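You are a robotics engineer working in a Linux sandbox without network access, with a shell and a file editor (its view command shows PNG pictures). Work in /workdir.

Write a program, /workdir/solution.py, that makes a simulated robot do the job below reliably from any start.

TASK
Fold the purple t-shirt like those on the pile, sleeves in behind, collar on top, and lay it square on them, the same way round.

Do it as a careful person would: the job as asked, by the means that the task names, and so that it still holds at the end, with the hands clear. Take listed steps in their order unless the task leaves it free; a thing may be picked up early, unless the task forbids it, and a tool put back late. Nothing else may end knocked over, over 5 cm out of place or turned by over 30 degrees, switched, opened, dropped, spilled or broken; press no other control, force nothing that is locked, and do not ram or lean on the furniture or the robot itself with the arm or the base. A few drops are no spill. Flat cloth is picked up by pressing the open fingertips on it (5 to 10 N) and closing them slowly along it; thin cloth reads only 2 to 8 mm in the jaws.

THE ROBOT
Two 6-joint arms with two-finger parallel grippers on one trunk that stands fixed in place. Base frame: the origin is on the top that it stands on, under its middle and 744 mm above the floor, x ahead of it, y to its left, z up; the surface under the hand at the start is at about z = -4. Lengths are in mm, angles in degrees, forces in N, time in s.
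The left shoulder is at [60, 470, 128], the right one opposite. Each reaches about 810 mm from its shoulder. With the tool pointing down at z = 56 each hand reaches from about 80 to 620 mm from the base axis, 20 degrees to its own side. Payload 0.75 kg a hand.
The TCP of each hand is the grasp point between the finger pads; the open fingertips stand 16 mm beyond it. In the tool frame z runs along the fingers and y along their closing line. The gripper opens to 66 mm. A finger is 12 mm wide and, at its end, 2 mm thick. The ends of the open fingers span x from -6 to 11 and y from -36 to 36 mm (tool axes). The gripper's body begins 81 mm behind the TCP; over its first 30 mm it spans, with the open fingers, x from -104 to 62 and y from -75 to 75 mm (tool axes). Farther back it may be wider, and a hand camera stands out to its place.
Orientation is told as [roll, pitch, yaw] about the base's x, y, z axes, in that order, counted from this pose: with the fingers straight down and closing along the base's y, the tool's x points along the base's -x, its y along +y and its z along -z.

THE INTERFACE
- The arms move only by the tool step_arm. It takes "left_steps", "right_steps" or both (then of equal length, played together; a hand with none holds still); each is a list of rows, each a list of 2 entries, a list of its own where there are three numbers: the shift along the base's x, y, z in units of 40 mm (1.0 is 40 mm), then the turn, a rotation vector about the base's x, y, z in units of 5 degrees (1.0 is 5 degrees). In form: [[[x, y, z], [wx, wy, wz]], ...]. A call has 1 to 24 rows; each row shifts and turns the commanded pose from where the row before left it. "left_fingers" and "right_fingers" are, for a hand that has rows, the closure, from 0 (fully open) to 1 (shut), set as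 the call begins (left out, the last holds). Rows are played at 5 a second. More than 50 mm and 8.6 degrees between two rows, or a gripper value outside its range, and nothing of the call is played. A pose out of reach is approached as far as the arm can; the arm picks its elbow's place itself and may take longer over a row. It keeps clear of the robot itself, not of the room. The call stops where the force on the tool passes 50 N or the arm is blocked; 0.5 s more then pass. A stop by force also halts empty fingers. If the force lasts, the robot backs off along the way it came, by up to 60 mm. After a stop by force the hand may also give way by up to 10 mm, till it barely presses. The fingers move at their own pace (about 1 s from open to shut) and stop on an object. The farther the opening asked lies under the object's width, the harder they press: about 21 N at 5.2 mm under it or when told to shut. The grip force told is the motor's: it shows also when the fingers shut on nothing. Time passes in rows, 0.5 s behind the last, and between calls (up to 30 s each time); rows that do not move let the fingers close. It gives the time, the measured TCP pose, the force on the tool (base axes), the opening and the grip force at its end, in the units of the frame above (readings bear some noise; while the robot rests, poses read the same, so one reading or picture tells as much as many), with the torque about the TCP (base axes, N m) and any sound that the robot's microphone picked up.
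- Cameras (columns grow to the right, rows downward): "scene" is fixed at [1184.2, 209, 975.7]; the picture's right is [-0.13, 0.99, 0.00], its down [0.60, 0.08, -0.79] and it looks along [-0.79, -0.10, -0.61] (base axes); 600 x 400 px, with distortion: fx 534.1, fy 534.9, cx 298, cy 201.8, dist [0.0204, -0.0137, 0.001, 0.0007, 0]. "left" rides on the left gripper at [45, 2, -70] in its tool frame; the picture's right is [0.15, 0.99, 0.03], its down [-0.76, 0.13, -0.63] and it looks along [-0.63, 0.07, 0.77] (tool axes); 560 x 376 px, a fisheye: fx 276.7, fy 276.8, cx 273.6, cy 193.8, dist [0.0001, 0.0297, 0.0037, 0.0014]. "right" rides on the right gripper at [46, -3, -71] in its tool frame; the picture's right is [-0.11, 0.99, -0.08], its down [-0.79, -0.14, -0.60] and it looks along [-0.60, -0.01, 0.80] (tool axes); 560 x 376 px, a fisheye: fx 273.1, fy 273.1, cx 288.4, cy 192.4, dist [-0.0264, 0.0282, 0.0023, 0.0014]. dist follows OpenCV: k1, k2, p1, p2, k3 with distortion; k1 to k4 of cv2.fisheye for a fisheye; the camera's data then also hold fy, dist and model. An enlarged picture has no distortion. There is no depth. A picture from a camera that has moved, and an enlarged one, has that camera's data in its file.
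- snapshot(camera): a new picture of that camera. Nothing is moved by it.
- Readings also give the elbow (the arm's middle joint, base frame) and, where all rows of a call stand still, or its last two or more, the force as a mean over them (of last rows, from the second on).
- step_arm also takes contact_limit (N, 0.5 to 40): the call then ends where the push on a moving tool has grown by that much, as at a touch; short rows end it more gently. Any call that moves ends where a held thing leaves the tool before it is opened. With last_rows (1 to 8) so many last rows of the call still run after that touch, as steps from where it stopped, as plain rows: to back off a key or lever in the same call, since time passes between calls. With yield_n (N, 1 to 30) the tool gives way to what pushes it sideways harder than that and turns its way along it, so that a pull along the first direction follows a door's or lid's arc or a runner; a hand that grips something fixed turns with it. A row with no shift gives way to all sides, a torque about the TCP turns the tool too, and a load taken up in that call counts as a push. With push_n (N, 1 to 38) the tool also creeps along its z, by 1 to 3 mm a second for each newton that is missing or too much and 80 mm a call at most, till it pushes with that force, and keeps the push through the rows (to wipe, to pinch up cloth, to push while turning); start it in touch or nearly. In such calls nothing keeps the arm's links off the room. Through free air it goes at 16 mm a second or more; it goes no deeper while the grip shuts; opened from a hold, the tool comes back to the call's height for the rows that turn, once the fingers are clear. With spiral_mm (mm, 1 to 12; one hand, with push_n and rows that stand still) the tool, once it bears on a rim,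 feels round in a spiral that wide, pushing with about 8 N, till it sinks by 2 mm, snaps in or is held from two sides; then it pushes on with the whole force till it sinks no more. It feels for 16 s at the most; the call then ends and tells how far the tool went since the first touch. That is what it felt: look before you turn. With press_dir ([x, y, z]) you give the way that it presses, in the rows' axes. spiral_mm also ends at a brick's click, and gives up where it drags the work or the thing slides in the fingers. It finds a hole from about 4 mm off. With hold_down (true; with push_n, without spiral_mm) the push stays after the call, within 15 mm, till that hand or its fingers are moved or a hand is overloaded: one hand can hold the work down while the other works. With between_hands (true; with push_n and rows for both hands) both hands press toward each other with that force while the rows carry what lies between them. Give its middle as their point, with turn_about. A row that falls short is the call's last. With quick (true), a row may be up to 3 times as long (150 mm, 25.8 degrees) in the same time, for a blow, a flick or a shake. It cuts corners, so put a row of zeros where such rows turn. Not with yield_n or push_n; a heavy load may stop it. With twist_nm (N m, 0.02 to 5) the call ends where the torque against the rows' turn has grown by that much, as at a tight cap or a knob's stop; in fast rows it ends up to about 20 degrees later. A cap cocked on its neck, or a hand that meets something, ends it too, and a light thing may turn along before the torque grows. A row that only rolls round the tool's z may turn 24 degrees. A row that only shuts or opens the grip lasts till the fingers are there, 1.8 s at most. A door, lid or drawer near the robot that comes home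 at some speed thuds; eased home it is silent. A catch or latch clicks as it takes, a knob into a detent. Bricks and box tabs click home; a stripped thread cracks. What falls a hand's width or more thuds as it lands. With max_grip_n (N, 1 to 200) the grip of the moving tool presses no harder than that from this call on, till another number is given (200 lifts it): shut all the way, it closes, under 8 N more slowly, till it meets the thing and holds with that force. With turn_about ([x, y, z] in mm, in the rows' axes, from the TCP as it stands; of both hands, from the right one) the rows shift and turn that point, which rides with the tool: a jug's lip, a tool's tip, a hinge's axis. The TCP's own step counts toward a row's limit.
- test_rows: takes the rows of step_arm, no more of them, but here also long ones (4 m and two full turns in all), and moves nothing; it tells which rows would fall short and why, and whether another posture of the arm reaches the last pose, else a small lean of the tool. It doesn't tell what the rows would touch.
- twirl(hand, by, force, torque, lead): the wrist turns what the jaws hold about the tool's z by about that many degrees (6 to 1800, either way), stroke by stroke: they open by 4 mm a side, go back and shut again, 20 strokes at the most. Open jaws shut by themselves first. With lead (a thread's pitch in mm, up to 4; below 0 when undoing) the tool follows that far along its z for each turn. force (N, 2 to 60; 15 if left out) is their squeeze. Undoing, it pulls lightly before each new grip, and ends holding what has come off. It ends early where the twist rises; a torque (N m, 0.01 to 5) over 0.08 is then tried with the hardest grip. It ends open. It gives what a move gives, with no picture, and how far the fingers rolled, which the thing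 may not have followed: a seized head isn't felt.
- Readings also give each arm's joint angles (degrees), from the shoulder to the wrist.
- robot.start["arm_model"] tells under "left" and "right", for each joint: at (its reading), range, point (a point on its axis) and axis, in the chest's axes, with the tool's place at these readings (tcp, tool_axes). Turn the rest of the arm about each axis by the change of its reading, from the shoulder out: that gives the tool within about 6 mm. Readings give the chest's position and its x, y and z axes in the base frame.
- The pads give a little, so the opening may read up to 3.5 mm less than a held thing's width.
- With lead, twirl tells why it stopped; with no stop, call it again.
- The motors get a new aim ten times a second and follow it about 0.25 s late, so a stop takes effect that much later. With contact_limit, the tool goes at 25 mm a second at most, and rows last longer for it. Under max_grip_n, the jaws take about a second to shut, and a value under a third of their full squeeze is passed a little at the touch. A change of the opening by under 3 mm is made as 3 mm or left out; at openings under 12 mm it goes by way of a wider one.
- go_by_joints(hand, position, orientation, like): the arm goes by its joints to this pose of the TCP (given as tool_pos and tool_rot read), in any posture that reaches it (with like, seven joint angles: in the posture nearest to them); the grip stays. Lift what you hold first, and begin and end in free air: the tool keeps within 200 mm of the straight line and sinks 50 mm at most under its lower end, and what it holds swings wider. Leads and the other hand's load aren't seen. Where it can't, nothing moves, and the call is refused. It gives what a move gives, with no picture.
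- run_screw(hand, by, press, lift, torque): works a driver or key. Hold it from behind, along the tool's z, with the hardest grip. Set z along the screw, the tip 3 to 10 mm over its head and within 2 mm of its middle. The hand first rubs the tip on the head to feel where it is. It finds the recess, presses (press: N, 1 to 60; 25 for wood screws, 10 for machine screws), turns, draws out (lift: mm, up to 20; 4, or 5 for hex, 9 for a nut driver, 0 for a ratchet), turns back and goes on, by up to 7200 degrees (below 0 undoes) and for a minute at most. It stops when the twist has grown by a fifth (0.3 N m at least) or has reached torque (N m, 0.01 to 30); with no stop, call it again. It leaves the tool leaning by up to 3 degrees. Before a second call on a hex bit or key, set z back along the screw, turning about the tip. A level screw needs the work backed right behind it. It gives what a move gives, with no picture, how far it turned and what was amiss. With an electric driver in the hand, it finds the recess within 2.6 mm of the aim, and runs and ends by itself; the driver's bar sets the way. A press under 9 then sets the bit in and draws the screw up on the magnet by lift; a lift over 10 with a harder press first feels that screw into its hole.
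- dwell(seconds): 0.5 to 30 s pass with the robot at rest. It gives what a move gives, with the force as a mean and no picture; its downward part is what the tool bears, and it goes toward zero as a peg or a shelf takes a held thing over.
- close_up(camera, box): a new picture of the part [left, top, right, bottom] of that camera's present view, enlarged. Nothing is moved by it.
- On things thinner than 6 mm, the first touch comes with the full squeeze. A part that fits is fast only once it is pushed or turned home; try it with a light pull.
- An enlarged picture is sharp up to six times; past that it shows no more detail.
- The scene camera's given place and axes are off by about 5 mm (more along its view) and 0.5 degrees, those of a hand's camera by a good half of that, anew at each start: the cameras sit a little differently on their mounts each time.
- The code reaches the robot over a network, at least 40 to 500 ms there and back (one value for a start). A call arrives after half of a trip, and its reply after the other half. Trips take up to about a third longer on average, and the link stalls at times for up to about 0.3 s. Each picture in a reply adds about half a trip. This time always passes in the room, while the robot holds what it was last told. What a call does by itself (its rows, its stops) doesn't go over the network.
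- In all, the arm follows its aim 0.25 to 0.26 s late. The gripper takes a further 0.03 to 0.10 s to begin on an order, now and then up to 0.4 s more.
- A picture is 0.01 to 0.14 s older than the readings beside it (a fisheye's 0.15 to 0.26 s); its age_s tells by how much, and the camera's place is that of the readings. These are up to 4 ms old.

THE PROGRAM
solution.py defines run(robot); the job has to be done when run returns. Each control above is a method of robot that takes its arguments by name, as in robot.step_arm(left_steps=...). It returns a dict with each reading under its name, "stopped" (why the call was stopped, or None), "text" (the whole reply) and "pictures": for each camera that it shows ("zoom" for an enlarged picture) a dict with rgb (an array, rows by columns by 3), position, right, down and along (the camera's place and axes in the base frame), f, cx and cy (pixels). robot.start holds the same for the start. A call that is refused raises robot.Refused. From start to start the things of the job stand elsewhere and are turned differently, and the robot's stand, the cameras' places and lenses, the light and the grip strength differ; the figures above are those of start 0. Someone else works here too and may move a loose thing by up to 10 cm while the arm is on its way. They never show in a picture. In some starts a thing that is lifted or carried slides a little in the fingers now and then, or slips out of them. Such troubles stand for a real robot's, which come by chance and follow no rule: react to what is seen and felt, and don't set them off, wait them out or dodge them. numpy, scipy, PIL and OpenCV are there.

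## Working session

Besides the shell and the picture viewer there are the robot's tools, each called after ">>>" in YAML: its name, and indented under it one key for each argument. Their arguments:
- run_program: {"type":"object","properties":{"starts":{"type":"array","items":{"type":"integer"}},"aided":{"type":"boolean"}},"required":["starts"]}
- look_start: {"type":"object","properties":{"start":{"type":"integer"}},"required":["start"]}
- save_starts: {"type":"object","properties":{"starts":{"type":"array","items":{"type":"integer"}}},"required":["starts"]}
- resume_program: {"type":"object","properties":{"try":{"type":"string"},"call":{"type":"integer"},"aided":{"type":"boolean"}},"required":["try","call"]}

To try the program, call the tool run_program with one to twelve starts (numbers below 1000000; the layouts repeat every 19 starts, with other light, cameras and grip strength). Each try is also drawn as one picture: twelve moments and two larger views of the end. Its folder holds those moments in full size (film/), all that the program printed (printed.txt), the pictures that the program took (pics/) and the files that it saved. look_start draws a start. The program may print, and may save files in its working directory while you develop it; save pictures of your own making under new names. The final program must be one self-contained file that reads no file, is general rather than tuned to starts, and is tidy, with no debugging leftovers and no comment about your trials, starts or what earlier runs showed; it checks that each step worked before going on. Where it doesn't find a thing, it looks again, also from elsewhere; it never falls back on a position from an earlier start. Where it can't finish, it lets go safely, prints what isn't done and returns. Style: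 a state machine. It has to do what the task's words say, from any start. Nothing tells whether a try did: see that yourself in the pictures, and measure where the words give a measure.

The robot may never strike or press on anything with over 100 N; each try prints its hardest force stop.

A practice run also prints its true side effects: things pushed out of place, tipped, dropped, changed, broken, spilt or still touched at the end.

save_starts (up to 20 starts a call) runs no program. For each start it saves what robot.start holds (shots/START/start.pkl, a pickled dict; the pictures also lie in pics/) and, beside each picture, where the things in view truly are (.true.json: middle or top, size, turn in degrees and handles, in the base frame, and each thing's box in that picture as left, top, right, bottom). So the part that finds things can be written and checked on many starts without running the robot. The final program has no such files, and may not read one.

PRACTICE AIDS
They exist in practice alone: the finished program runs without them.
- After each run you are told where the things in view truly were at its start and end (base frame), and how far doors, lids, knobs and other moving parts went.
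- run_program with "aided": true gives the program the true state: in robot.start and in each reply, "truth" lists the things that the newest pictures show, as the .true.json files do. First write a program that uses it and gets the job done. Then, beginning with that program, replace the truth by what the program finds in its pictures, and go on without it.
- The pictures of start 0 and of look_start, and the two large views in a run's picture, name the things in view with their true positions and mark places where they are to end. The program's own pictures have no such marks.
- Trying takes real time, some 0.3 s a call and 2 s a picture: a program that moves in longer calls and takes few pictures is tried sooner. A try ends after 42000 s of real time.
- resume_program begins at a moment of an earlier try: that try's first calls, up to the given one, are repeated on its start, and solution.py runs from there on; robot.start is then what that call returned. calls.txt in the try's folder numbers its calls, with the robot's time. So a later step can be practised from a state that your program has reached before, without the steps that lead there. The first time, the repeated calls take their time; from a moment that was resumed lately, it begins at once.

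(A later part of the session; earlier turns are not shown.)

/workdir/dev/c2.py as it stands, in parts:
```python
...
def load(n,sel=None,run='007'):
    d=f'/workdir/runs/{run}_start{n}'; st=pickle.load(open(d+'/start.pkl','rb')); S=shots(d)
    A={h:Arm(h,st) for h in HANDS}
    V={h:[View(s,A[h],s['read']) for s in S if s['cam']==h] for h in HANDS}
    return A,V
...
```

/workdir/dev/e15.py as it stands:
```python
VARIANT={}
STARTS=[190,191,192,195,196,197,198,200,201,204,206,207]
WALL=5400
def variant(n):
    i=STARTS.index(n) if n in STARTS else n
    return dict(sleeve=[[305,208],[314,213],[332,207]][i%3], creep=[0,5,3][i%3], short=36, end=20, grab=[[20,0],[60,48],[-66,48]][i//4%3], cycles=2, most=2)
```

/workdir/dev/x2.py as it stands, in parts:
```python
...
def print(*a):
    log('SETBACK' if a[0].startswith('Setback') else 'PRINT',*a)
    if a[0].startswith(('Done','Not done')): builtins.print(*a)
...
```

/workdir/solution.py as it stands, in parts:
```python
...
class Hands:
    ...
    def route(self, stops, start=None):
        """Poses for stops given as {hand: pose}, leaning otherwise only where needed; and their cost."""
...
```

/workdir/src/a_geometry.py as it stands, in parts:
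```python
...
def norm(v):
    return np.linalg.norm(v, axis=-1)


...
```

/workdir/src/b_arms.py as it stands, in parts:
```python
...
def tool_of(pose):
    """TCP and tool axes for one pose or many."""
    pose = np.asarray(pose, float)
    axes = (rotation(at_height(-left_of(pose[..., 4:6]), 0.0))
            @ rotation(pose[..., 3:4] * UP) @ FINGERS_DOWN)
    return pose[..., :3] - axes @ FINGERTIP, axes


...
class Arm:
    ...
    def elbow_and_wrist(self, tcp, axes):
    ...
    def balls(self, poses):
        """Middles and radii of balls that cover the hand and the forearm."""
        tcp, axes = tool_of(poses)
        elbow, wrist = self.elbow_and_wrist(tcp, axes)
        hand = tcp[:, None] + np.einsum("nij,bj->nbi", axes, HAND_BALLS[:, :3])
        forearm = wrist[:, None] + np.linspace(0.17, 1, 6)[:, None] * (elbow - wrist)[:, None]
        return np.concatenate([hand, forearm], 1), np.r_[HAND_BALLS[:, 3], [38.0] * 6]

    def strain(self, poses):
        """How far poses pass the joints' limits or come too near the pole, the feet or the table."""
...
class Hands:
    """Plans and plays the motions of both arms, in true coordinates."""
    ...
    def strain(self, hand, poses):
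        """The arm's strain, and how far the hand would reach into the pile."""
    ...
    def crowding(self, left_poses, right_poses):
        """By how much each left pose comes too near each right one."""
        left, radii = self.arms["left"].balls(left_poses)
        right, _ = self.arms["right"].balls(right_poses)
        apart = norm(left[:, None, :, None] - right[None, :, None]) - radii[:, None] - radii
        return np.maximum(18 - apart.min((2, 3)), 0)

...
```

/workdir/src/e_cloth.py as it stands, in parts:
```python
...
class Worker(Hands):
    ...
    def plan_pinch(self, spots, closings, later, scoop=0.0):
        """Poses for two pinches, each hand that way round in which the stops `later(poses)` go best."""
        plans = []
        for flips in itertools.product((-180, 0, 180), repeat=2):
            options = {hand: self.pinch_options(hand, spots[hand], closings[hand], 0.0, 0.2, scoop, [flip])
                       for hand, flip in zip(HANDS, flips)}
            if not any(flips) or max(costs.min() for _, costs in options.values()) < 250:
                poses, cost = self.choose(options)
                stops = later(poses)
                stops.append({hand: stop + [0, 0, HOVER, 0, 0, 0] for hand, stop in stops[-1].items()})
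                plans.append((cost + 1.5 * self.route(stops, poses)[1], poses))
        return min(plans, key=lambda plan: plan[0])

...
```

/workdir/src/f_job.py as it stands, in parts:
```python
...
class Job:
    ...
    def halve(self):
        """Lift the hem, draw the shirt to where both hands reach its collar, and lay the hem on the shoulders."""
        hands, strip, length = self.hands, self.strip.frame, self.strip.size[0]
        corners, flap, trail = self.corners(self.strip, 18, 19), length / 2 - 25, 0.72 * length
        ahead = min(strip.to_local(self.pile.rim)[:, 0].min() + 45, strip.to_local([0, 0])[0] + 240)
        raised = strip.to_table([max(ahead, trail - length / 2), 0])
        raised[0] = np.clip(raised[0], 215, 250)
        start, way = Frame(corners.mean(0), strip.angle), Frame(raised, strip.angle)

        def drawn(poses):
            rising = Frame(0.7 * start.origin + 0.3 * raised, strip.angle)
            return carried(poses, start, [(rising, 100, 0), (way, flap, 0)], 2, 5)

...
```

```bash
cd /workdir; sed -i 's/strip.to_local(\[0, 0\])\[0\] + 240)/strip.to_local([0, 0])[0] + 175)/' src/f_job.py; cd dev; cat > t26.py <<'EOF'
from load import *
st=pickle.load(open('/workdir/shots/7/start.pkl','rb')); R=type('R',(),{'start':st}); H=Hands(R)
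for ln in (64,69,74,80):
  L,Rr=np.array([[190,-317,62,94,0,-ln]],float),np.array([[269,-434,62,124,9,22]],float)
  A=H.arms['left']; e,w=A.elbow_and_wrist(*tool_of(L)); m,r=A.balls(L)
  print(ln,A.strain(L),H.arms['right'].strain(Rr),H.crowding(L,Rr),norm(w-A.shoulder),(m[0,:,2]-r)[4:10])
EOF
python t26.py; V=1 python dry.py e15 7 16 11 5 1| sed 's/  */ /g' | grep -v "stack \["
```

```text
64 [10.8] [0.] [[0.]] [606.3] [ 82.5  76.5 120.2  11.6  78.6 109.4]
69 [15.6] [0.] [[0.]] [598.7] [ 73.1  66.8 114.   -0.9  64.8  92.1]
74 [26.6] [0.] [[0.]] [593.] [ 63.3  56.9 107.2 -13.3  50.8  74.1]
80 [61.5] [0.] [[0.]] [589.1] [ 51.3  44.7  98.4 -27.7  33.5  52.1]
[135. 80.] 0.0 [-88. 2.] 7
t=188 cpu 6
 pinch [ 150. -105. 1. -0. 16. -0.] [ 291. -105. 1. -0. -4. 0.]
 letgo [148. 91. 22. -0. 9. -22.] [293. 91. 22. -0. 0. 8.]
 pinch [287. -66. 1. -10. 13. 4.] [152. -66. 1. -0. 28. 6.]
 letgo [ 190. -317. 62. 114. -0. -64.] [ 269. -434. 62. 124. 9. 22.]
 pinch [280. 240. 300. -86. 0. -0.] [ 328. -254. 48. 20. 0. 0.]
 letgo [300. 400. 300. -16. 0. 0.] [250. -20. 20. 67. 0. 0.]
 pinch [ 200. 150. 1. -160. 0. 0.] [ 280. -240. 300. 86. 0. 0.]
 letgo [250. 250. 20. -49. 0. 0.] [ 300. -400. 300. 16. 0. 0.]
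[135. -80.] 0.0 [-87. 2.] 16
t=187 cpu 6
 pinch [290. 105. 1. -0. -4. 0.] [149. 105. 1. -0. 16. -0.]
 letgo [292. -91. 22. -0. -0. -8.] [147. -91. 22. -0. 9. 22.]
 pinch [288. 66. 1. -0. -0. -6.] [153. 66. 1. -0. 20. -6.]
 letgo [338. 390. 62. 110. -28. -26.] [386. 257. 62. 110. 19. 71.]
 pinch [ 240. 230. 48. -160. 0. 0.] [ 280. -240. 300. 86. 0. 0.]
 letgo [250. 20. 20. -67. 0. 0.] [ 300. -400. 300. 16. 0. 0.]
 pinch [280. 240. 300. -86. 0. -0.] [ 200. -150. 1. 20. 0. 0.]
 letgo [300. 400. 300. -16. 0. 0.] [ 250. -250. 20. 49. 0. 0.]
[135. -80.] 0.0 [-89. 0.] 11
t=187 cpu 6
 pinch [290. 105. 1. -0. -4. 0.] [149. 105. 1. -0. 16. -0.]
 letgo [292. -91. 22. -0. -0. -8.] [147. -91. 22. -0. 9. 22.]
 pinch [288. 66. 1. -0. -0. -6.] [153. 66. 1. -0. 20. -6.]
 letgo [342. 385. 62. 107. -29. -25.] [383. 250. 62. 107. 32. 55.]
 pinch [ 354. 266. 48. -160. 0. 0.] [ 280. -240. 300. 86. 0. 0.]
 letgo [250. 20. 20. -67. 0. 0.] [ 300. -400. 300. 16. 0. 0.]
 pinch [280. 240. 300. -86. 0. -0.] [ 200. -150. 1. 20. 0. 0.]
 letgo [300. 400. 300. -16. 0. 0.] [ 250. -250. 20. 49. 0. 0.]
[135. 120.] 0.0 [-89. 0.] 5
t=187 cpu 6
 pinch [291. -65. 1. -0. 4. -0.] [150. -65. 1. -0. 20. -0.]
 letgo [293. 136. 22. -0. -5. -35.] [148. 136. 22. -0. 14. 8.]
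 pinch [287. -22. 1. -0. -8. 6.] [152. -22. 1. -0. 16. 6.]
 letgo [ 21. -104. 62. 65. -16. 0.] [ -39. -232. 62. 65. 38. -1.]
 pinch [280. 240. 300. -86. 0. -0.] [ 146. -188. 48. 20. 0. 0.]
 letgo [300. 400. 300. -16. 0. 0.] [250. -20. 20. 67. 0. 0.]
 pinch [ 200. 150. 1. -160. 0. 0.] [ 280. -240. 300. 86. 0. 0.]
 letgo [250. 250. 20. -49. 0. 0.] [ 300. -400. 300. 16. 0. 0.]
[135. 110.] 0.0 [-89. 0.] 1
t=187 cpu 6
 pinch [150. -73. 1. -0. 16. -0.] [291. -73. 1. -0. -4. 0.]
 letgo [147. 100. 22. -0. 16. -28.] [292. 100. 22. -0. 8. 14.]
 pinch [287. -56. 1. -0. 12. 6.] [152. -56. 1. -0. 28. 6.]
 letgo [ 82. -140. 62. 67. -0. -24.] [ 27. -270. 62. 67. 38. 0.]
 pinch [280. 240. 300. -86. 0. -0.] [ 154. -248. 48. 20. 0. 0.]
 letgo [300. 400. 300. -16. 0. 0.] [250. -20. 20. 67. 0. 0.]
 pinch [ 200. 150. 1. -160. 0. 0.] [ 280. -240. 300. 86. 0. 0.]
 letgo [250. 250. 20. -49. 0. 0.] [ 300. -400. 300. 16. 0. 0.]
```

```bash
cd /workdir; python - <<'EOF'
p='src/e_cloth.py'; s=open(p).read()
old='''                plans.append((cost + 1.5 * self.route(stops, poses)[1], poses))
'''
new='''                route, effort = self.route(stops, poses)
                plans.append((cost + 1.5 * effort + 20 * max(map(self.trouble, route)), poses))
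'''
assert old in s; s=s.replace(old,new); open(p,'w').write(s)
EOF
sh dev/dry.sh e15; cat src/*.py dev/dbg.py dev/x2.py dev/e15.py > solution.py; python -m py_compile solution.py
```

```text
[135. -80.] 0.0 [-89. -0.] 0 t=185 cpu 6
[135. 110.] 0.0 [-89. 0.] 1 t=187 cpu 7
[ 85. -100.] 0.0 [-89. -0.] 2 t=188 cpu 6
[ 135. -130.] -5.0 [-88. 0.] 3 t=187 cpu 6
[ 135. -120.] 0.0 [-89. -0.] 4 t=187 cpu 6
[135. 120.] 0.0 [-89. 0.] 5 t=187 cpu 6
[135. 80.] 0.0 [-89. 0.] 6 t=186 cpu 6
[135. 80.] 0.0 [-88. 2.] 7
t=187 cpu 6
 stack [0, 0, 0, 0, 0, 0, 0, 0, 0, 0, 0, 1, 0, 6] {'left': ([ 190 -317 62 -16 19 -71.]), 'right': ([ 269 -434 62 124 9 22.])}
 let_go<<lambda><stack [6, 6] {'left': ([ 190 -317 77 -16 19 -71.]), 'right': ([ 269 -434 68 124 9 22.])}
[ 75. -120.] -5.0 [-89. 0.] 8 t=189 cpu 6
[ 145. -130.] 0.0 [-89. 0.] 9 t=187 cpu 6
[ 125. -130.] -5.0 [-89. 0.] 10 t=188 cpu 6
[135. -80.] 0.0 [-89. 0.] 11 t=187 cpu 6
[ 75. -110.] -5.0 [-89. 0.] 12 t=187 cpu 6
[ 135. -100.] 0.0 [-89. 0.] 13 t=187 cpu 6
[ 95. -80.] 0.0 [-89. 0.] 14 t=187 cpu 6
[135. -80.] 0.0 [-89. 0.] 15 t=185 cpu 5
[135. -80.] 0.0 [-87. 2.] 16 t=187 cpu 6
[ 105. -100.] 0.0 [-89. -0.] 17 t=187 cpu 6
[ 145. -130.] -5.0 [-89. 0.] 18 t=187 cpu 6
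```

```bash
cd /workdir && ls && wc -l src/*.py dev/dbg.py dev/x2.py dev/e15.py solution.py && cat dev/e15.py
```

```text
__pycache__
dev
m.png
m1.png
m2.png
pics
runs
shots
solution.py
src
src_v1
src_v2
src_v3
src_v4
src_v5
src_v6
start0
    83 src/a_geometry.py
   283 src/b_arms.py
   110 src/c_camera.py
   135 src/d_map.py
   147 src/d_shirt.py
   203 src/e_cloth.py
   438 src/f_job.py
    28 dev/dbg.py
    67 dev/x2.py
     6 dev/e15.py
  1500 solution.py
  3000 total
VARIANT={}
STARTS=[190,191,192,195,196,197,198,200,201,204,206,207]
WALL=5400
def variant(n):
    i=STARTS.index(n) if n in STARTS else n
    return dict(sleeve=[[305,208],[314,213],[332,207]][i%3], creep=[0,5,3][i%3], short=36, end=20, grab=[[20,0],[60,48],[-66,48]][i//4%3], cycles=2, most=2)
```

```bash
cd /workdir && cat src/f_job.py
```

```text
# ----------------------------------------------------------------- the job

def nearest_on(mask, point):
    points = GRID[mask]
    if not len(points):
        raise Setback("no place to pinch the shirt")
    return points[norm(points - point).argmin()]


def last_inside(mask, start, way, inset):
    """The farthest point on a ray that lies this far inside the mask."""
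    ray = start + np.arange(0, 470)[:, None] * way
    inside = np.flatnonzero(value_at(depth_inside(mask), ray) > inset)
    if not len(inside):
        raise Setback("the shirt does not lie as expected")
    return ray[inside[-1]]


def arch(poses, starts, targets, parts, height, lean):
    """Stops that turn a flap over; parts run from -1 at the starts to 1 at the targets."""
    stops = []
    for part in parts:
        rise, share, stop = (1 - abs(part) ** 1.4) ** (1 / 1.4), (part + 1) / 2, {}
        for hand, pose in poses.items():
            way = targets[hand] - starts[hand]
            stop[hand] = np.r_[starts[hand] + share * way, TABLE_Z + height + rise * norm(way) / 2, pose[3],
                               share * lean + (1 - share) * unit(lean) * (pose[4:] @ unit(lean))]
        stops.append(stop)
    return stops


def carried(poses, start, path, pull, tilt):
    """Stops for two pinches at the corners of a folded shirt's end.

    The start is a frame between the pinches that points out of that end. An entry of the path gives that
    frame, its height, and the fingers' lean along it. The hands part by `pull` and point inward by `tilt`.
    """
    asides = {hand: start.to_local(pose[:2])[1] for hand, pose in poses.items()}
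    return [{hand: np.r_[frame.to_table([0, aside + pull * np.sign(aside)]), z,
                         poses[hand][3] + frame.angle - start.angle,
                         lean * frame.along - tilt * np.sign(aside) * frame.across]
             for hand, aside in asides.items()} for frame, z, lean in path]


def flaws(leniency, measures):
    """The names of those measures, given as (value, least, most), that are out of bounds."""
    return [f"{name} ({value:.0f})" for name, (value, least, most) in measures.items()
            if not abs(value - (least + most) / 2) <= leniency * (most - least) / 2]


VIEWPOINTS = [(345, 235), (215, 165)], [(420, 380), (150, 215)]
ALLOWANCE = {"recover": 10, "shake_out": 8, "spread": 18, "turn_round": 5, "lay_sideways": 20, "fold_first_side": 8,
             "reopen": 4, "fold_second_side": 9, "halve": 7, "stack": 6, "unstack": 3}


class Job:
    """The states of the job. Each one acts or looks, and names the state that follows."""

    def __init__(self, robot):
        self.hands = Worker(robot)
        self.tries, self.recent = collections.Counter(), collections.Counter()
        self.checkpoint = "prepare"
        self.undone = "the purple t-shirt is not folded and not on the pile"

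    def step(self, state):
        self.tries[state] += 1
        self.recent[state] += 1
        if self.tries[state] > ALLOWANCE.get(state, np.inf):
            raise GiveUp(f"no tries are left for the step {state}")
        if state.startswith("check"):
            self.checkpoint = state
        try:
            return getattr(self, state)()
        except Setback as setback:
            print(f"Setback in {state}: {setback}")
            return "recover"

    def passes(self, step, measures):
        """Whether a step's result will do; the bounds widen when it has had to be done again."""
        found = flaws(1 + 0.25 * max(0, self.recent[step] - 1), measures)
        if found:
            print(f"Not good enough after {step}: {', '.join(found)}")
        return not found

    # ---- seeing

    def prepare(self):
        views = self.hands.calibrate()
        self.edge = Overhead(views, TABLE_Z).front_edge()
        for places in VIEWPOINTS:
            overhead = Overhead(self.hands.survey(places), PILE_TOP - 7)
            mask = overhead.pile(self.edge)
            if area(mask) > 0.17 * FLAT_AREA:
                break
        else:
            raise GiveUp("the pile is not in sight")
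        pile = Oblong(mask)
        self.pile = self.hands.pile = max(pile, Oblong(mask, pile.frame.angle + 180),
                                          key=lambda oblong: collar_strength(overhead, oblong))
        self.size = self.pile.size + [13, 5]
        self.hem_hand, self.collar_hand = HANDS if self.pile.frame.origin[1] > 0 else HANDS[::-1]
        return "check_shirt"

    def note_pile(self, views):
        mask = Overhead(views, PILE_TOP - 7).pile(self.edge)
        if 0.88 < area(mask) / self.size.prod() < 1.1:
            self.pile = self.hands.pile = Oblong(mask, self.pile.frame.angle)

    def note_shirt(self, views, height):
        self.overhead = Overhead(views, height)
        self.mask = self.overhead.shirt()
        self.emblem = self.overhead.emblem(self.mask)
        self.face_up = self.overhead.print_area(self.mask) > 250
        return area(self.mask) > 0.05 * FLAT_AREA

    def look(self, height=TABLE_Z + 4):
        for places in VIEWPOINTS:
            views = self.hands.survey(places)
            self.note_pile(views)
            if self.note_shirt(views, height):
                return
        raise GiveUp("the purple t-shirt is not in sight")

    def pinchable(self, inset):
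        return ((depth_inside(self.mask) > inset) & (self.edge.to_local(GRID)[..., 0] < -22)
                & (clearance(at_height(GRID, 10.0)) > 25) & (self.pile.beyond(GRID) > 35))

    def corners(self, oblong, inset, depth):
        """Places inside the left and the right corner of the end toward which a folded shirt's oblong points."""
        frame, along = oblong.frame, oblong.size[0] / 2 - 55
        sides = np.array([last_inside(self.mask, frame.to_table([along, 0]), way, 0) - inset * way
                          for way in (frame.across, -frame.across)])
        end = min(frame.to_local(last_inside(self.mask, side, frame.along, 0))[0] for side in sides)
        return sides + (end - depth - along) * frame.along

    # ---- laying

    def site(self, length, depth, on_table):
        """Where to lay a cloth: a frame at the middle of its near edge, pointing away from the robot."""
        plan = np.stack(np.meshgrid(np.linspace(0, depth, 9), np.linspace(-0.5, 0.5, 11) * length), -1)
        side = SIDE[self.hem_hand]
        best = np.inf, None
        for x, y, angle in itertools.product(range(75, 220, 10), range(-180, 181, 10), range(-15, 16, 5)):
            frame = Frame([x, y], angle)
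            points = frame.to_table(plan)
            cost = (10 * max(0, 38 - self.pile.beyond(points).min())
                    + 10 * max(0, 78 - norm(points).min())
                    + 3 * max(0, -clearance(at_height(points[[0, -1], 0], 10.0)).min())
                    + 2 * max(0, self.edge.to_local(frame.to_table([on_table, -100 * side]))[0])
                    + 0.3 * abs(y + 80 * side) + 0.3 * abs(x - 135) + 4 * abs(angle))
            if cost < best[0]:
                best = cost, frame
        return best[1]

    def pair_poses(self, spots, angle, closings=None, slack=0.02):
        """Poses for two pinches whose line is to be turned to this angle, and their cost."""
        line = bearing(spots["left"] - spots["right"])
        turn = wrap(angle - line)
        poses, cost = self.hands.choose({hand: self.hands.pinch_options(
            hand, spots[hand], closings[hand] if closings else line + 90, turn, slack) for hand in HANDS})
        return poses, cost + 0.2 * abs(turn) + 4 * max(0, abs(turn) - 120)

    def lay_out(self, poses, site, drop, widest):
        """Pinch, lift and stretch the shirt, and draw it onto the table toward the robot."""
        hands, angle = self.hands, site.angle + 90
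        hands.pinch(poses)
        station = np.array([320, site.origin[1] / 2])
        width = hands.stretch(station, drop + 45, angle, hands.lift_pair(station, drop + 45, angle), widest)
        far = min(self.edge.origin[0] + 110, 585) - site.origin[0] - 200 * abs(site.along[1])
        path = [(far, drop), (0.88 * far, 0.82 * drop), (0.36 * far, 0.42 * drop), (25, 26), (0, TABLE_Z + 11)]
        hands.go([hands.pair(site.to_table([ahead, 0]) * [1, 1 - 0.3 * z / drop], z, angle, width)
                  for ahead, z in path], pace=[45, 35, 35, 30, 20])
        hands.let_go(HANDS)

    def recover(self):
        """Put down whatever is still held, and look again."""
        hands = self.hands
        lifted = [hand for hand in HANDS if hands.holds(hand) and hands.pose(hand)[2] > 70]
        if not lifted:
            hands.let_go(HANDS)
            return self.checkpoint
        other = HANDS[lifted[0] == "left"]
        hands.let_go([other])
        hands.go([{other: hands.outward(other, 300, 400, 300, 0, 0)}])
        hands.trail_out(lifted[0])
        return "check_shirt"

    # ---- opening the shirt out

    def check_shirt(self):
        self.look()
        if (area(self.pinchable(0)) < 0.5 * area(self.mask) or self.recent["spread"] >= 5
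                or self.recent["lay_sideways"] >= 5 + 2 * self.recent["fold_first_side"]):
            return "shake_out"
        if area(self.mask) < 0.5 * FLAT_AREA:
            return "spread"
        self.shirt = shirt = Shirt(self.mask, self.emblem, self.edge)
        if shirt.score < 550:
            return "spread"
        self.far = -SIDE[self.collar_hand]
        length = norm(shirt.place([410, 89 * self.far]) - shirt.place([0, 89 * self.far]))
        toward = shirt.frame.along[1] * SIDE[self.collar_hand]
        enough = shirt.score > max(900, 1250 - 70 * self.recent["lay_sideways"])
        if self.emblem is not None and enough and length > 350 and toward > 0.8:
            return "fold_first_side"
        return "lay_sideways" if toward > -0.6 else "turn_round"

    def hang_out(self, hand, spot):
        """Lift the shirt by one place, so that its folds fall out, and lay it on the table anew."""
        hands, other = self.hands, HANDS[hand == "left"]
        poses, _ = hands.choose({hand: hands.pinch_options(hand, spot, 0.0, slack=0.0, flips=[0])})
        hands.pinch(poses, 56)
        hands.go([{other: hands.outward(other, 300, 400, 300, 0, 0)}])
        hands.trail_out(hand)
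        self.recent.clear()
        return "check_shirt"

    def shake_out(self):
        middle = GRID[self.mask].mean(0)
        spot = nearest_on(self.pinchable(12), middle + 300 * heading(140 * self.tries["shake_out"]))
        return self.hang_out(HANDS[int(spot[1] < 0)], spot)

    def spread(self):
        rim, middle = outline(self.mask), GRID[self.mask].mean(0)
        apart = norm(rim[:, None] - rim)
        ends = sorted(rim[list(np.unravel_index(apart.argmax(), apart.shape))], key=lambda end: -end[1])
        pinchable = self.pinchable(9 if apart.max() > 240 else 22)
        spots = {hand: nearest_on(pinchable, end + 18 * unit(middle - end)) for hand, end in zip(HANDS, ends)}
        site = self.site(400, 440, 400)
        poses, _ = self.pair_poses(spots, site.angle + 90,
                                   {hand: bearing(middle - spots[hand]) + 90 for hand in HANDS})
        self.lay_out(poses, site, 440, 480)
        return "check_shirt"

    def turn_round(self):
        """Lay a shirt whose collar points to the pile by its shoulders, which turns it by a quarter."""
        site, pinchable = self.site(400, 400, 380), self.pinchable(11)
        spots = [nearest_on(pinchable, self.shirt.place([378, 138 * side])) for side in (-1, 1)]
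        poses, _ = min((self.pair_poses(dict(zip(order, spots)), site.angle + 90) for order in (HANDS, HANDS[::-1])),
                       key=lambda plan: plan[1])
        self.lay_out(poses, site, 400, 300)
        return "check_shirt"

    def lay_sideways(self):
        """Lay the shirt by a shoulder and the hem's corner below it; by the far ones, this turns it over."""
        shirt, site, pinchable = self.shirt, self.site(410, 380, 340), self.pinchable(11)
        plans = []
        for side in (1, -1):
            places = np.array([[13, 138 * side], [378, 138 * side]])
            wanted = shirt.place(places)
            found = np.array([nearest_on(pinchable, point) for point in wanted])
            poses, cost = self.pair_poses({self.hem_hand: found[0], self.collar_hand: found[1]}, site.angle + 90)
            sideways = shirt.frame.along[1] * SIDE[self.collar_hand] > 0.8
            cost += (2 * norm(found - wanted).sum() + 150 * (1 - shirt.shows(places[0], 70))
                     + 100 * (1 - shirt.shows(places[1], 70))
                     + 100 * ((side == self.far) == (self.face_up and not sideways)))
            plans.append((cost, poses))
        self.lay_out(min(plans, key=lambda plan: plan[0])[1], site, 365, 420)
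        return "check_shirt"

    # ---- folding

    def fold_first_side(self):
        """Hang the shirt from its first fold's line; it comes to lie on its front, that side on top."""
        site, pinchable = self.site(425, 340, 320), self.pinchable(13)
        half = self.size[1] / 2 + 4
        corner, inward, shoulder = self.shirt.place(np.array([[12, 150], [12, 60], [395, half]]) * [1, self.far])
        hem = corner + (152 - half) * unit(inward - corner)
        top = last_inside(self.mask, hem, unit(shoulder - hem), 13)
        spots = {self.hem_hand: nearest_on(pinchable, hem), self.collar_hand: nearest_on(pinchable, top)}
        self.lay_out(self.pair_poses(spots, site.angle + 90, slack=0.1)[0], site, 335, 410)
        return "check_first_side"

    def check_first_side(self):
        self.look()
        far, half = self.far, self.size[1] / 2
        pattern = resample(np.maximum(PATTERN * [1, far], [0, -half]) * [1, far], 4.0)
        self.shirt = shirt = Shirt(self.mask, None, self.edge, -90 * far + np.arange(-30, 31, 10), pattern)
        folded = shirt.place([[along, -far * half] for along in range(30, 390, 20)])
        folded = shirt.rim[cKDTree(shirt.rim).query(folded)[1]]
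        self.line = line = Frame(folded.mean(0), bearing(folded[9:].mean(0) - folded[:9].mean(0)))
        self.neck = 100 + far * neck_of(self.mask, Frame(line.to_table([0, 100 * far]), line.angle))[0]
        good = self.passes("fold_first_side", {
            "outline": (shirt.score, 1340, 1700),
            "front showing": (self.overhead.print_area(self.mask), -250, 250),
            "neck off the middle": (self.neck - half, -14, 13),
            "width at the hem": (far * line.to_local(shirt.place([0, 150 * far]))[1] - half, 138, 176)})
        return "fold_second_side" if good else "check_shirt"

    def fold_second_side(self):
        """Carry the hem's far corner and the far sleeve over onto the back."""
        hands, line, pinchable = self.hands, self.line, self.pinchable(11)
        inward = -self.far * line.across
        spots, targets = {}, {}
        for hand, place, spare in ((self.hem_hand, [16, 138], 25), (self.collar_hand, VARIANT["sleeve"], 42)):
            spots[hand] = nearest_on(pinchable, self.shirt.place(np.multiply(place, [1, self.far])))
            along, across = line.to_local(spots[hand])
            targets[hand] = line.to_table([along, self.far * (2 * self.size[1] + spare) - across])

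        def later(poses):
            return arch(poses, spots, targets, (-0.7, -0.3, 0.1, 0.5, 0.8, 1.0), 12, -40 * inward)

        _, poses = hands.plan_pinch(spots, dict.fromkeys(HANDS, line.angle + 90), later)
        hands.pinch(poses, 36, dict.fromkeys(HANDS, VARIANT["creep"] * inward))
        hands.go(later(poses), pace=25)
        hands.check_hold(HANDS)
        hands.let_go(HANDS)
        return "check_strip"

    def check_strip(self):
        self.look(TABLE_Z + 8)
        self.strip = strip = Oblong(self.mask, 90 * SIDE[self.hem_hand])
        if not (strip.size[0] > 380 and strip.size[1] < 225) or self.face_up:
            return "check_first_side"
        good = self.passes("fold_second_side", {"width": (strip.size[1] - self.size[1], -12, 16),
                                                "sticking out": (strip.bulges()[:, 1].max(), -13, 13)})
        return "halve" if good else "reopen"

    def reopen(self):
        """Hang the shirt from its first fold again, so that the second falls open."""
        site, strip, pinchable = self.site(425, 340, 320), self.strip, self.pinchable(9)
        spots = {hand: nearest_on(pinchable, strip.frame.to_table(strip.size / 2 * [end, self.far]))
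                 for hand, end in ((self.hem_hand, 0.94), (self.collar_hand, -0.85))}
        self.lay_out(self.pair_poses(spots, site.angle + 90, slack=0.1)[0], site, 335, 400)
        return "check_first_side"

    def halve(self):
        """Lift the hem, draw the shirt to where both hands reach its collar, and lay the hem on the shoulders."""
        hands, strip, length = self.hands, self.strip.frame, self.strip.size[0]
        corners, flap, trail = self.corners(self.strip, 18, 19), length / 2 - 25, 0.72 * length
        ahead = min(strip.to_local(self.pile.rim)[:, 0].min() + 45, strip.to_local([0, 0])[0] + 175)
        raised = strip.to_table([max(ahead, trail - length / 2), 0])
        raised[0] = np.clip(raised[0], 215, 250)
        start, way = Frame(corners.mean(0), strip.angle), Frame(raised, strip.angle)

        def drawn(poses):
            rising = Frame(0.7 * start.origin + 0.3 * raised, strip.angle)
            return carried(poses, start, [(rising, 100, 0), (way, flap, 0)], 2, 5)

        def folded(poses, collar):
            line = Frame(collar, strip.angle + wrap(bearing(raised - collar) - strip.angle))
            return carried(poses, start, [
                (Frame(line.to_table([VARIANT["short"] + part * flap, 0]), line.angle), 22 + 0.8 * part * flap, 35 - 25 * part)
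                for part in (1.0, 0.7, 0.4, 0.15, 0.0)], 2, 5)

        _, poses = min((hands.plan_pinch(dict(zip(order, corners)), dict.fromkeys(HANDS, strip.angle + 180),
                                         lambda poses: drawn(poses) + folded(poses, way.to_table([-trail, 0])))
                        for order in (HANDS, HANDS[::-1])), key=lambda plan: plan[0])
        collar_end = strip.to_local(GRID)[..., 0] < 70 - length / 2
        collar = strip.to_table([-length / 2, 0]) - slide_of(hands.scene(), self.mask, collar_end, np.zeros(2))
        hands.pinch(poses, 43, dict.fromkeys(HANDS, -5 * strip.along))
        hands.go(drawn(poses), pace=25, rest=1)
        hands.check_hold(HANDS)
        collar += slide_of(hands.scene(), self.mask, collar_end, way.to_table([-trail, 0]) - collar)
        hands.go(folded(poses, collar), pace=22)
        hands.check_hold(HANDS)
        hands.let_go(HANDS)
        return "check_packet"

    def check_packet(self):
        self.look(TABLE_Z + 14)
        self.packet = packet = Oblong(self.mask, self.strip.frame.angle)
        good = self.passes("halve", {"length": (packet.size[0] - self.size[0], -28, 28),
                                     "width": (packet.size[1] - self.size[1], -18, 26),
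                                     "sticking out": (packet.bulges()[:, 1].max(), -22, 22)})
        return "stack" if good else "shake_out"

    # ---- stacking

    def stack(self):
        """Lift the folded shirt by its fold and draw it onto the pile, which turns its front up."""
        hands, packet, half = self.hands, self.packet.frame, self.packet.size[0] / 2
        self.note_pile([hands.view_over(self.hem_hand, self.pile.frame.origin)])
        spots, pile = self.corners(self.packet, 24, 24), self.pile.frame
        start, turn = Frame(spots.mean(0), packet.angle), wrap(pile.angle - packet.angle)
        drop, end = 2 * half - 20, VARIANT["end"] - half
        high = PILE_TOP + drop + 25
        lifted, above = start.to_table([-0.6 * drop, 0]), pile.to_table([end + drop + 5, 0])
        between = np.maximum((lifted + above) / 2, [210, -np.inf])
        places = lifted, (lifted + between) / 2, between, (between + above) / 2, above
        path = [(Frame(start.to_table([-20, 0]), start.angle), 80, 0)]
        path += [(Frame(place, start.angle + turn * i / 4), high, 0) for i, place in enumerate(places)]
        path += [(Frame(pile.to_table([end + along, 0]), start.angle + turn), PILE_TOP + z, lean) for along, z, lean in
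                 ((drop, drop - 5, 0), (0.75 * drop, 0.7 * drop, 15), (0.4 * drop, 0.42 * drop, 30), (25, 44, 35), (0, 25, 35))]

        def later(poses):
            return [hands.within_reach(stop) for stop in carried(poses, start, path, 3, 15)]

        order = HANDS if pile.along[0] > 0 else HANDS[::-1]
        _, poses = hands.plan_pinch(dict(zip(order, spots)), dict.fromkeys(HANDS, packet.angle + 180), later, 6)
        hands.pinch(poses, 52, dict.fromkeys(HANDS, -10 * packet.along))
        route, _ = hands.route(later(poses))
        hands.move(route[:4], pace=30)
        hands.check_hold(HANDS)
        self.checkpoint = "check_stack"
        hands.move(route[4:], pace=[30] * 2 + [18] * 5)
        hands.let_go(HANDS, 36)
        return "check_stack"

    def check_stack(self):
        view, pile = self.hands.view_over(self.hem_hand, self.pile.frame.origin), self.pile
        if not self.note_shirt([view], PILE_TOP + 13):
            return "check_shirt"
        packet = Oblong(self.mask, pile.frame.angle)
        edges = packet.extents(pile.frame) - pile.extents(pile.frame) - 3
        emblem = packet.frame.to_local(self.emblem) if self.emblem is not None else [np.inf, np.inf]
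        found = flaws(1 + 0.1 * self.tries["unstack"], {
            "edge off the pile's": (abs(edges).max(), -20, 20),
            "size off the pile's": (abs(edges.sum(0)).max(), -22, 22),
            "turned": (wrap(packet.frame.angle - pile.frame.angle), -8, 8),
            "sticking out": ((packet.bulges() - [[0, 0], [10, 0]]).max(), -13, 13),
            "print off the middle": (emblem[1], -20, 20),
            "print's distance from the collar": (packet.extents(packet.frame)[1, 0] - emblem[0], 98, 140),
            "collar off the middle": (neck_of(self.mask, packet.frame, 30)[0], -20, 20)})
        if not found:
            return "done"
        self.undone = "the purple t-shirt is on the pile, but not neatly: " + ", ".join(found)
        print(self.undone)
        return "unstack"

    def unstack(self):
        self.undone = "the purple t-shirt is not folded and not on the pile"
        on_pile = (depth_inside(self.mask) > 20) & (self.pile.beyond(GRID) < -38)
        if not on_pile.any():
            return "check_shirt"
        spot = nearest_on(on_pile, self.pile.frame.to_table(VARIANT["grab"]))
        return self.hang_out(self.hem_hand, np.r_[spot, PILE_TOP + 6])


def run(robot):
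    job, state = Job(robot), "prepare"
    try:
        while state != "done":
            state = job.step(state)
        print("Done: the purple t-shirt lies folded on the pile.")
    except GiveUp as reason:
        print(f"Not done: {job.undone} ({reason}).")
    job.hands.retire()
```

>>> run_program:
  starts: [190,191,192,195,196,197,198,200,201,204,206,207]
  aided: true

```text
start 190: the program ran to its end; ended at 610 s after 414 calls; force stops 0; side effects: none; picture: runs/020_start190/film.png
truly, at the start (base frame, mm): purple t-shirt middle [264.0, -166.0, 21.0], its own corners (two of the hem, then the upper outer ends) [[248.0, -156.0, -3.0], [271.0, -219.0, -3.0], [286.0, -259.0, 1.0], [213.0, -81.0, -4.0]], the middle of its top edge [243.0, -279.0, -3.0], 24% lying open; folded t-shirt middle [265.0, 314.0, 27.0], turned 81.0 degrees; folded t-shirt middle [255.0, 316.0, 6.0], turned 78.0 degrees
truly, at the end (base frame, mm): purple t-shirt middle [116.0, -47.0, 8.0], its own corners (two of the hem, then the upper outer ends) [[301.0, -110.0, 2.0], [90.0, -292.0, 2.0], [123.0, 2.0, 11.0], [97.0, -1.0, 31.0]], the middle of its top edge [124.0, 96.0, 13.0], 41% lying open; folded t-shirt middle [264.0, 314.0, 27.0], turned 81.0 degrees; folded t-shirt middle [255.0, 316.0, 6.0], turned 78.0 degrees
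Not done: the purple t-shirt is not folded and not on the pile (wall).

start 191: the program ran to its end; ended at 562 s after 346 calls; force stops 0; side effects: none; picture: runs/020_start191/film.png
truly, at the start (base frame, mm): purple t-shirt middle [240.0, 282.0, 19.0], its own corners (two of the hem, then the upper outer ends) [[258.0, 274.0, -6.0], [227.0, 334.0, -6.0], [208.0, 371.0, -2.0], [301.0, 204.0, -6.0]], the middle of its top edge [247.0, 397.0, -6.0], 24% lying open; folded t-shirt middle [141.0, -242.0, 24.0], turned -113.0 degrees; folded t-shirt middle [150.0, -242.0, 3.0], turned -116.0 degrees
truly, at the end (base frame, mm): purple t-shirt middle [206.0, 123.0, 1.0], its own corners (two of the hem, then the upper outer ends) [[255.0, -98.0, 13.0], [168.0, -88.0, 0.0], [266.0, 235.0, -1.0], [219.0, 187.0, 12.0]], the middle of its top edge [185.0, 322.0, -5.0], 51% lying open; folded t-shirt middle [119.0, -234.0, 24.0], turned -111.0 degrees; folded t-shirt middle [146.0, -245.0, 3.0], turned -116.0 degrees
Not done: the purple t-shirt is not folded and not on the pile (wall).

start 192: the program ran to its end; ended at 618 s after 354 calls; force stops 1, the hardest at 61 N; side effects: none; picture: runs/020_start192/film.png
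truly, at the start (base frame, mm): purple t-shirt middle [217.0, -180.0, 21.0], its own corners (two of the hem, then the upper outer ends) [[199.0, -176.0, -3.0], [241.0, -228.0, -3.0], [268.0, -261.0, 1.0], [141.0, -117.0, -3.0]], the middle of its top edge [234.0, -294.0, -3.0], 24% lying open; folded t-shirt middle [170.0, 257.0, 27.0], turned 96.0 degrees; folded t-shirt middle [161.0, 254.0, 6.0], turned 93.0 degrees
truly, at the end (base frame, mm): purple t-shirt middle [159.0, -47.0, 9.0], its own corners (two of the hem, then the upper outer ends) [[139.0, -256.0, -3.0], [101.0, -227.0, -3.0], [208.0, 57.0, -3.0], [305.0, -32.0, 7.0]], the middle of its top edge [135.0, 120.0, 40.0], 49% lying open; folded t-shirt middle [171.0, 260.0, 27.0], turned 91.0 degrees; folded t-shirt middle [161.0, 257.0, 6.0], turned 92.0 degrees
Not done: the purple t-shirt is not folded and not on the pile (wall).

start 195: the program ran to its end; ended at 609 s after 370 calls; force stops 0; side effects: none; picture: runs/020_start195/film.png
truly, at the start (base frame, mm): purple t-shirt middle [174.0, 154.0, 17.0], its own corners (two of the hem, then the upper outer ends) [[192.0, 147.0, -8.0], [161.0, 206.0, -8.0], [141.0, 243.0, -4.0], [236.0, 77.0, -8.0]], the middle of its top edge [180.0, 269.0, -8.0], 24% lying open; folded t-shirt middle [77.0, -209.0, 22.0], turned -115.0 degrees; folded t-shirt middle [87.0, -208.0, 1.0], turned -117.0 degrees
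truly, at the end (base frame, mm): purple t-shirt middle [249.0, 65.0, 12.0], its own corners (two of the hem, then the upper outer ends) [[182.0, 226.0, -4.0], [169.0, 163.0, -7.0], [267.0, 41.0, -8.0], [342.0, 5.0, -8.0]], the middle of its top edge [269.0, -35.0, -2.0], 33% lying open; folded t-shirt middle [48.0, -239.0, 22.0], turned -113.0 degrees; folded t-shirt middle [72.0, -225.0, 1.0], turned -115.0 degrees
Not done: the purple t-shirt is not folded and not on the pile (wall).

start 196: the program ran to its end; ended at 631 s after 389 calls; force stops 0; side effects: none; picture: runs/020_start196/film.png
truly, at the start (base frame, mm): purple t-shirt middle [210.0, 207.0, 23.0], its own corners (two of the hem, then the upper outer ends) [[228.0, 201.0, -2.0], [192.0, 257.0, -2.0], [169.0, 292.0, 2.0], [279.0, 136.0, -2.0]], the middle of its top edge [206.0, 322.0, -2.0], 24% lying open; folded t-shirt middle [288.0, -322.0, 28.0], turned -68.0 degrees; folded t-shirt middle [296.0, -309.0, 7.0], turned -71.0 degrees
truly, at the end (base frame, mm): purple t-shirt middle [258.0, -328.0, 53.0], its own corners (two of the hem, then the upper outer ends) [[273.0, -255.0, 44.0], [336.0, -382.0, 44.0], [300.0, -277.0, 46.0], [258.0, -204.0, 2.0]], the middle of its top edge [368.0, -325.0, 42.0], 29% lying open; folded t-shirt middle [288.0, -322.0, 28.0], turned -68.0 degrees; folded t-shirt middle [296.0, -309.0, 7.0], turned -71.0 degrees
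Not done: the purple t-shirt is not folded and not on the pile (wall).

start 197: the program ran to its end; ended at 633 s after 316 calls; force stops 0; side effects: none; picture: runs/020_start197/film.png
truly, at the start (base frame, mm): purple t-shirt middle [225.0, 194.0, 24.0], its own corners (two of the hem, then the upper outer ends) [[244.0, 190.0, 0.0], [202.0, 243.0, 0.0], [176.0, 275.0, 4.0], [300.0, 130.0, 0.0]], the middle of its top edge [210.0, 308.0, 0.0], 24% lying open; folded t-shirt middle [309.0, -325.0, 30.0], turned -56.0 degrees; folded t-shirt middle [315.0, -320.0, 9.0], turned -59.0 degrees
truly, at the end (base frame, mm): purple t-shirt middle [211.0, 82.0, 7.0], its own corners (two of the hem, then the upper outer ends) [[272.0, -142.0, 24.0], [179.0, -143.0, 18.0], [253.0, 192.0, 8.0], [224.0, 183.0, 22.0]], the middle of its top edge [197.0, 280.0, 0.0], 55% lying open; folded t-shirt middle [309.0, -325.0, 30.0], turned -56.0 degrees; folded t-shirt middle [315.0, -320.0, 9.0], turned -59.0 degrees
Not done: the purple t-shirt is not folded and not on the pile (wall).

start 198: the program ran to its end; ended at 544 s after 340 calls; force stops 0; side effects: none; picture: runs/020_start198/film.png
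truly, at the start (base frame, mm): purple t-shirt middle [112.0, -152.0, 25.0], its own corners (two of the hem, then the upper outer ends) [[99.0, -138.0, 0.0], [105.0, -205.0, 1.0], [109.0, -247.0, 5.0], [85.0, -57.0, 0.0]], the middle of its top edge [62.0, -256.0, 1.0], 24% lying open; folded t-shirt middle [123.0, 239.0, 30.0], turned 107.0 degrees; folded t-shirt middle [114.0, 233.0, 9.0], turned 104.0 degrees
truly, at the end (base frame, mm): purple t-shirt middle [139.0, -35.0, 9.0], its own corners (two of the hem, then the upper outer ends) [[268.0, -157.0, 2.0], [20.0, -290.0, 13.0], [261.0, -90.0, 0.0], [196.0, 116.0, 4.0]], the middle of its top edge [161.0, 129.0, 24.0], 47% lying open; folded t-shirt middle [139.0, 276.0, 30.0], turned 94.0 degrees; folded t-shirt middle [121.0, 263.0, 9.0], turned 94.0 degrees
Not done: the purple t-shirt is not folded and not on the pile (wall).

start 200: the program ran to its end; ended at 567 s after 309 calls; force stops 0; side effects: none; picture: runs/020_start200/film.png
truly, at the start (base frame, mm): purple t-shirt middle [253.0, -262.0, 20.0], its own corners (two of the hem, then the upper outer ends) [[237.0, -251.0, -5.0], [256.0, -315.0, -5.0], [269.0, -355.0, -1.0], [207.0, -174.0, -5.0]], the middle of its top edge [225.0, -373.0, -4.0], 24% lying open; folded t-shirt middle [292.0, 223.0, 25.0], turned 69.0 degrees; folded t-shirt middle [284.0, 218.0, 4.0], turned 66.0 degrees
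truly, at the end (base frame, mm): purple t-shirt middle [234.0, -150.0, 0.0], its own corners (two of the hem, then the upper outer ends) [[192.0, 84.0, 15.0], [374.0, 62.0, 4.0], [422.0, -273.0, 0.0], [239.0, -252.0, 7.0]], the middle of its top edge [193.0, -345.0, -3.0], 74% lying open; folded t-shirt middle [292.0, 223.0, 25.0], turned 69.0 degrees; folded t-shirt middle [284.0, 218.0, 4.0], turned 66.0 degrees
Not done: the purple t-shirt is not folded and not on the pile (wall).

start 201: the program ran to its end; ended at 559 s after 352 calls; force stops 0; side effects: none; picture: runs/020_start201/film.png
truly, at the start (base frame, mm): purple t-shirt middle [223.0, -90.0, 21.0], its own corners (two of the hem, then the upper outer ends) [[205.0, -82.0, -4.0], [236.0, -142.0, -3.0], [255.0, -179.0, 1.0], [161.0, -13.0, -4.0]], the middle of its top edge [216.0, -205.0, -3.0], 24% lying open; folded t-shirt middle [272.0, 290.0, 26.0], turned 107.0 degrees; folded t-shirt middle [262.0, 277.0, 5.0], turned 104.0 degrees
truly, at the end (base frame, mm): purple t-shirt middle [223.0, -141.0, 17.0], its own corners (two of the hem, then the upper outer ends) [[310.0, -155.0, -3.0], [190.0, -236.0, -3.0], [222.0, -137.0, -4.0], [224.0, 74.0, 17.0]], the middle of its top edge [141.0, -157.0, 18.0], 29% lying open; folded t-shirt middle [272.0, 290.0, 26.0], turned 107.0 degrees; folded t-shirt middle [262.0, 277.0, 5.0], turned 104.0 degrees
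Not done: the purple t-shirt is not folded and not on the pile (wall).

start 204: the program ran to its end; ended at 519 s after 350 calls; force stops 0; side effects: none; picture: runs/020_start204/film.png
truly, at the start (base frame, mm): purple t-shirt middle [181.0, -87.0, 20.0], its own corners (two of the hem, then the upper outer ends) [[162.0, -83.0, -5.0], [203.0, -136.0, -5.0], [230.0, -168.0, -1.0], [105.0, -23.0, -5.0]], the middle of its top edge [196.0, -201.0, -5.0], 24% lying open; folded t-shirt middle [286.0, 302.0, 25.0], turned 92.0 degrees; folded t-shirt middle [275.0, 297.0, 4.0], turned 90.0 degrees
truly, at the end (base frame, mm): purple t-shirt middle [178.0, -107.0, -1.0], its own corners (two of the hem, then the upper outer ends) [[119.0, 122.0, 2.0], [286.0, 91.0, -1.0], [365.0, -204.0, -5.0], [221.0, -207.0, 4.0]], the middle of its top edge [142.0, -299.0, -4.0], 68% lying open; folded t-shirt middle [286.0, 302.0, 25.0], turned 92.0 degrees; folded t-shirt middle [275.0, 297.0, 4.0], turned 90.0 degrees
Not done: the purple t-shirt is not folded and not on the pile (wall).

start 206: the program ran to its end; ended at 535 s after 351 calls; force stops 0; side effects: none; picture: runs/020_start206/film.png
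truly, at the start (base frame, mm): purple t-shirt middle [259.0, -211.0, 24.0], its own corners (two of the hem, then the upper outer ends) [[243.0, -202.0, 0.0], [265.0, -264.0, 0.0], [280.0, -304.0, 4.0], [207.0, -127.0, 0.0]], the middle of its top edge [238.0, -324.0, 0.0], 24% lying open; folded t-shirt middle [274.0, 292.0, 30.0], turned 110.0 degrees; folded t-shirt middle [265.0, 285.0, 9.0], turned 108.0 degrees
truly, at the end (base frame, mm): purple t-shirt middle [230.0, -131.0, 25.0], its own corners (two of the hem, then the upper outer ends) [[258.0, 72.0, 9.0], [298.0, -110.0, 29.0], [170.0, -183.0, 2.0], [165.0, -232.0, 19.0]], the middle of its top edge [258.0, -95.0, 5.0], 26% lying open; folded t-shirt middle [274.0, 292.0, 30.0], turned 110.0 degrees; folded t-shirt middle [265.0, 284.0, 9.0], turned 108.0 degrees
Not done: the purple t-shirt is not folded and not on the pile (wall).

start 207: the program ran to its end; ended at 484 s after 319 calls; force stops 0; side effects: none; picture: runs/020_start207/film.png
truly, at the start (base frame, mm): purple t-shirt middle [195.0, -241.0, 24.0], its own corners (two of the hem, then the upper outer ends) [[176.0, -241.0, 0.0], [228.0, -284.0, 0.0], [261.0, -310.0, 4.0], [107.0, -195.0, -1.0]], the middle of its top edge [235.0, -349.0, 0.0], 24% lying open; folded t-shirt middle [212.0, 264.0, 30.0], turned 107.0 degrees; folded t-shirt middle [203.0, 251.0, 8.0], turned 105.0 degrees
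truly, at the end (base frame, mm): purple t-shirt middle [182.0, -57.0, 5.0], its own corners (two of the hem, then the upper outer ends) [[414.0, 14.0, 9.0], [328.0, -236.0, 0.0], [32.0, -243.0, 17.0], [226.0, 71.0, 25.0]], the middle of its top edge [156.0, -31.0, 4.0], 64% lying open; folded t-shirt middle [215.0, 263.0, 30.0], turned 106.0 degrees; folded t-shirt middle [206.0, 250.0, 8.0], turned 103.0 degrees
Not done: the purple t-shirt is not folded and not on the pile (wall).
```

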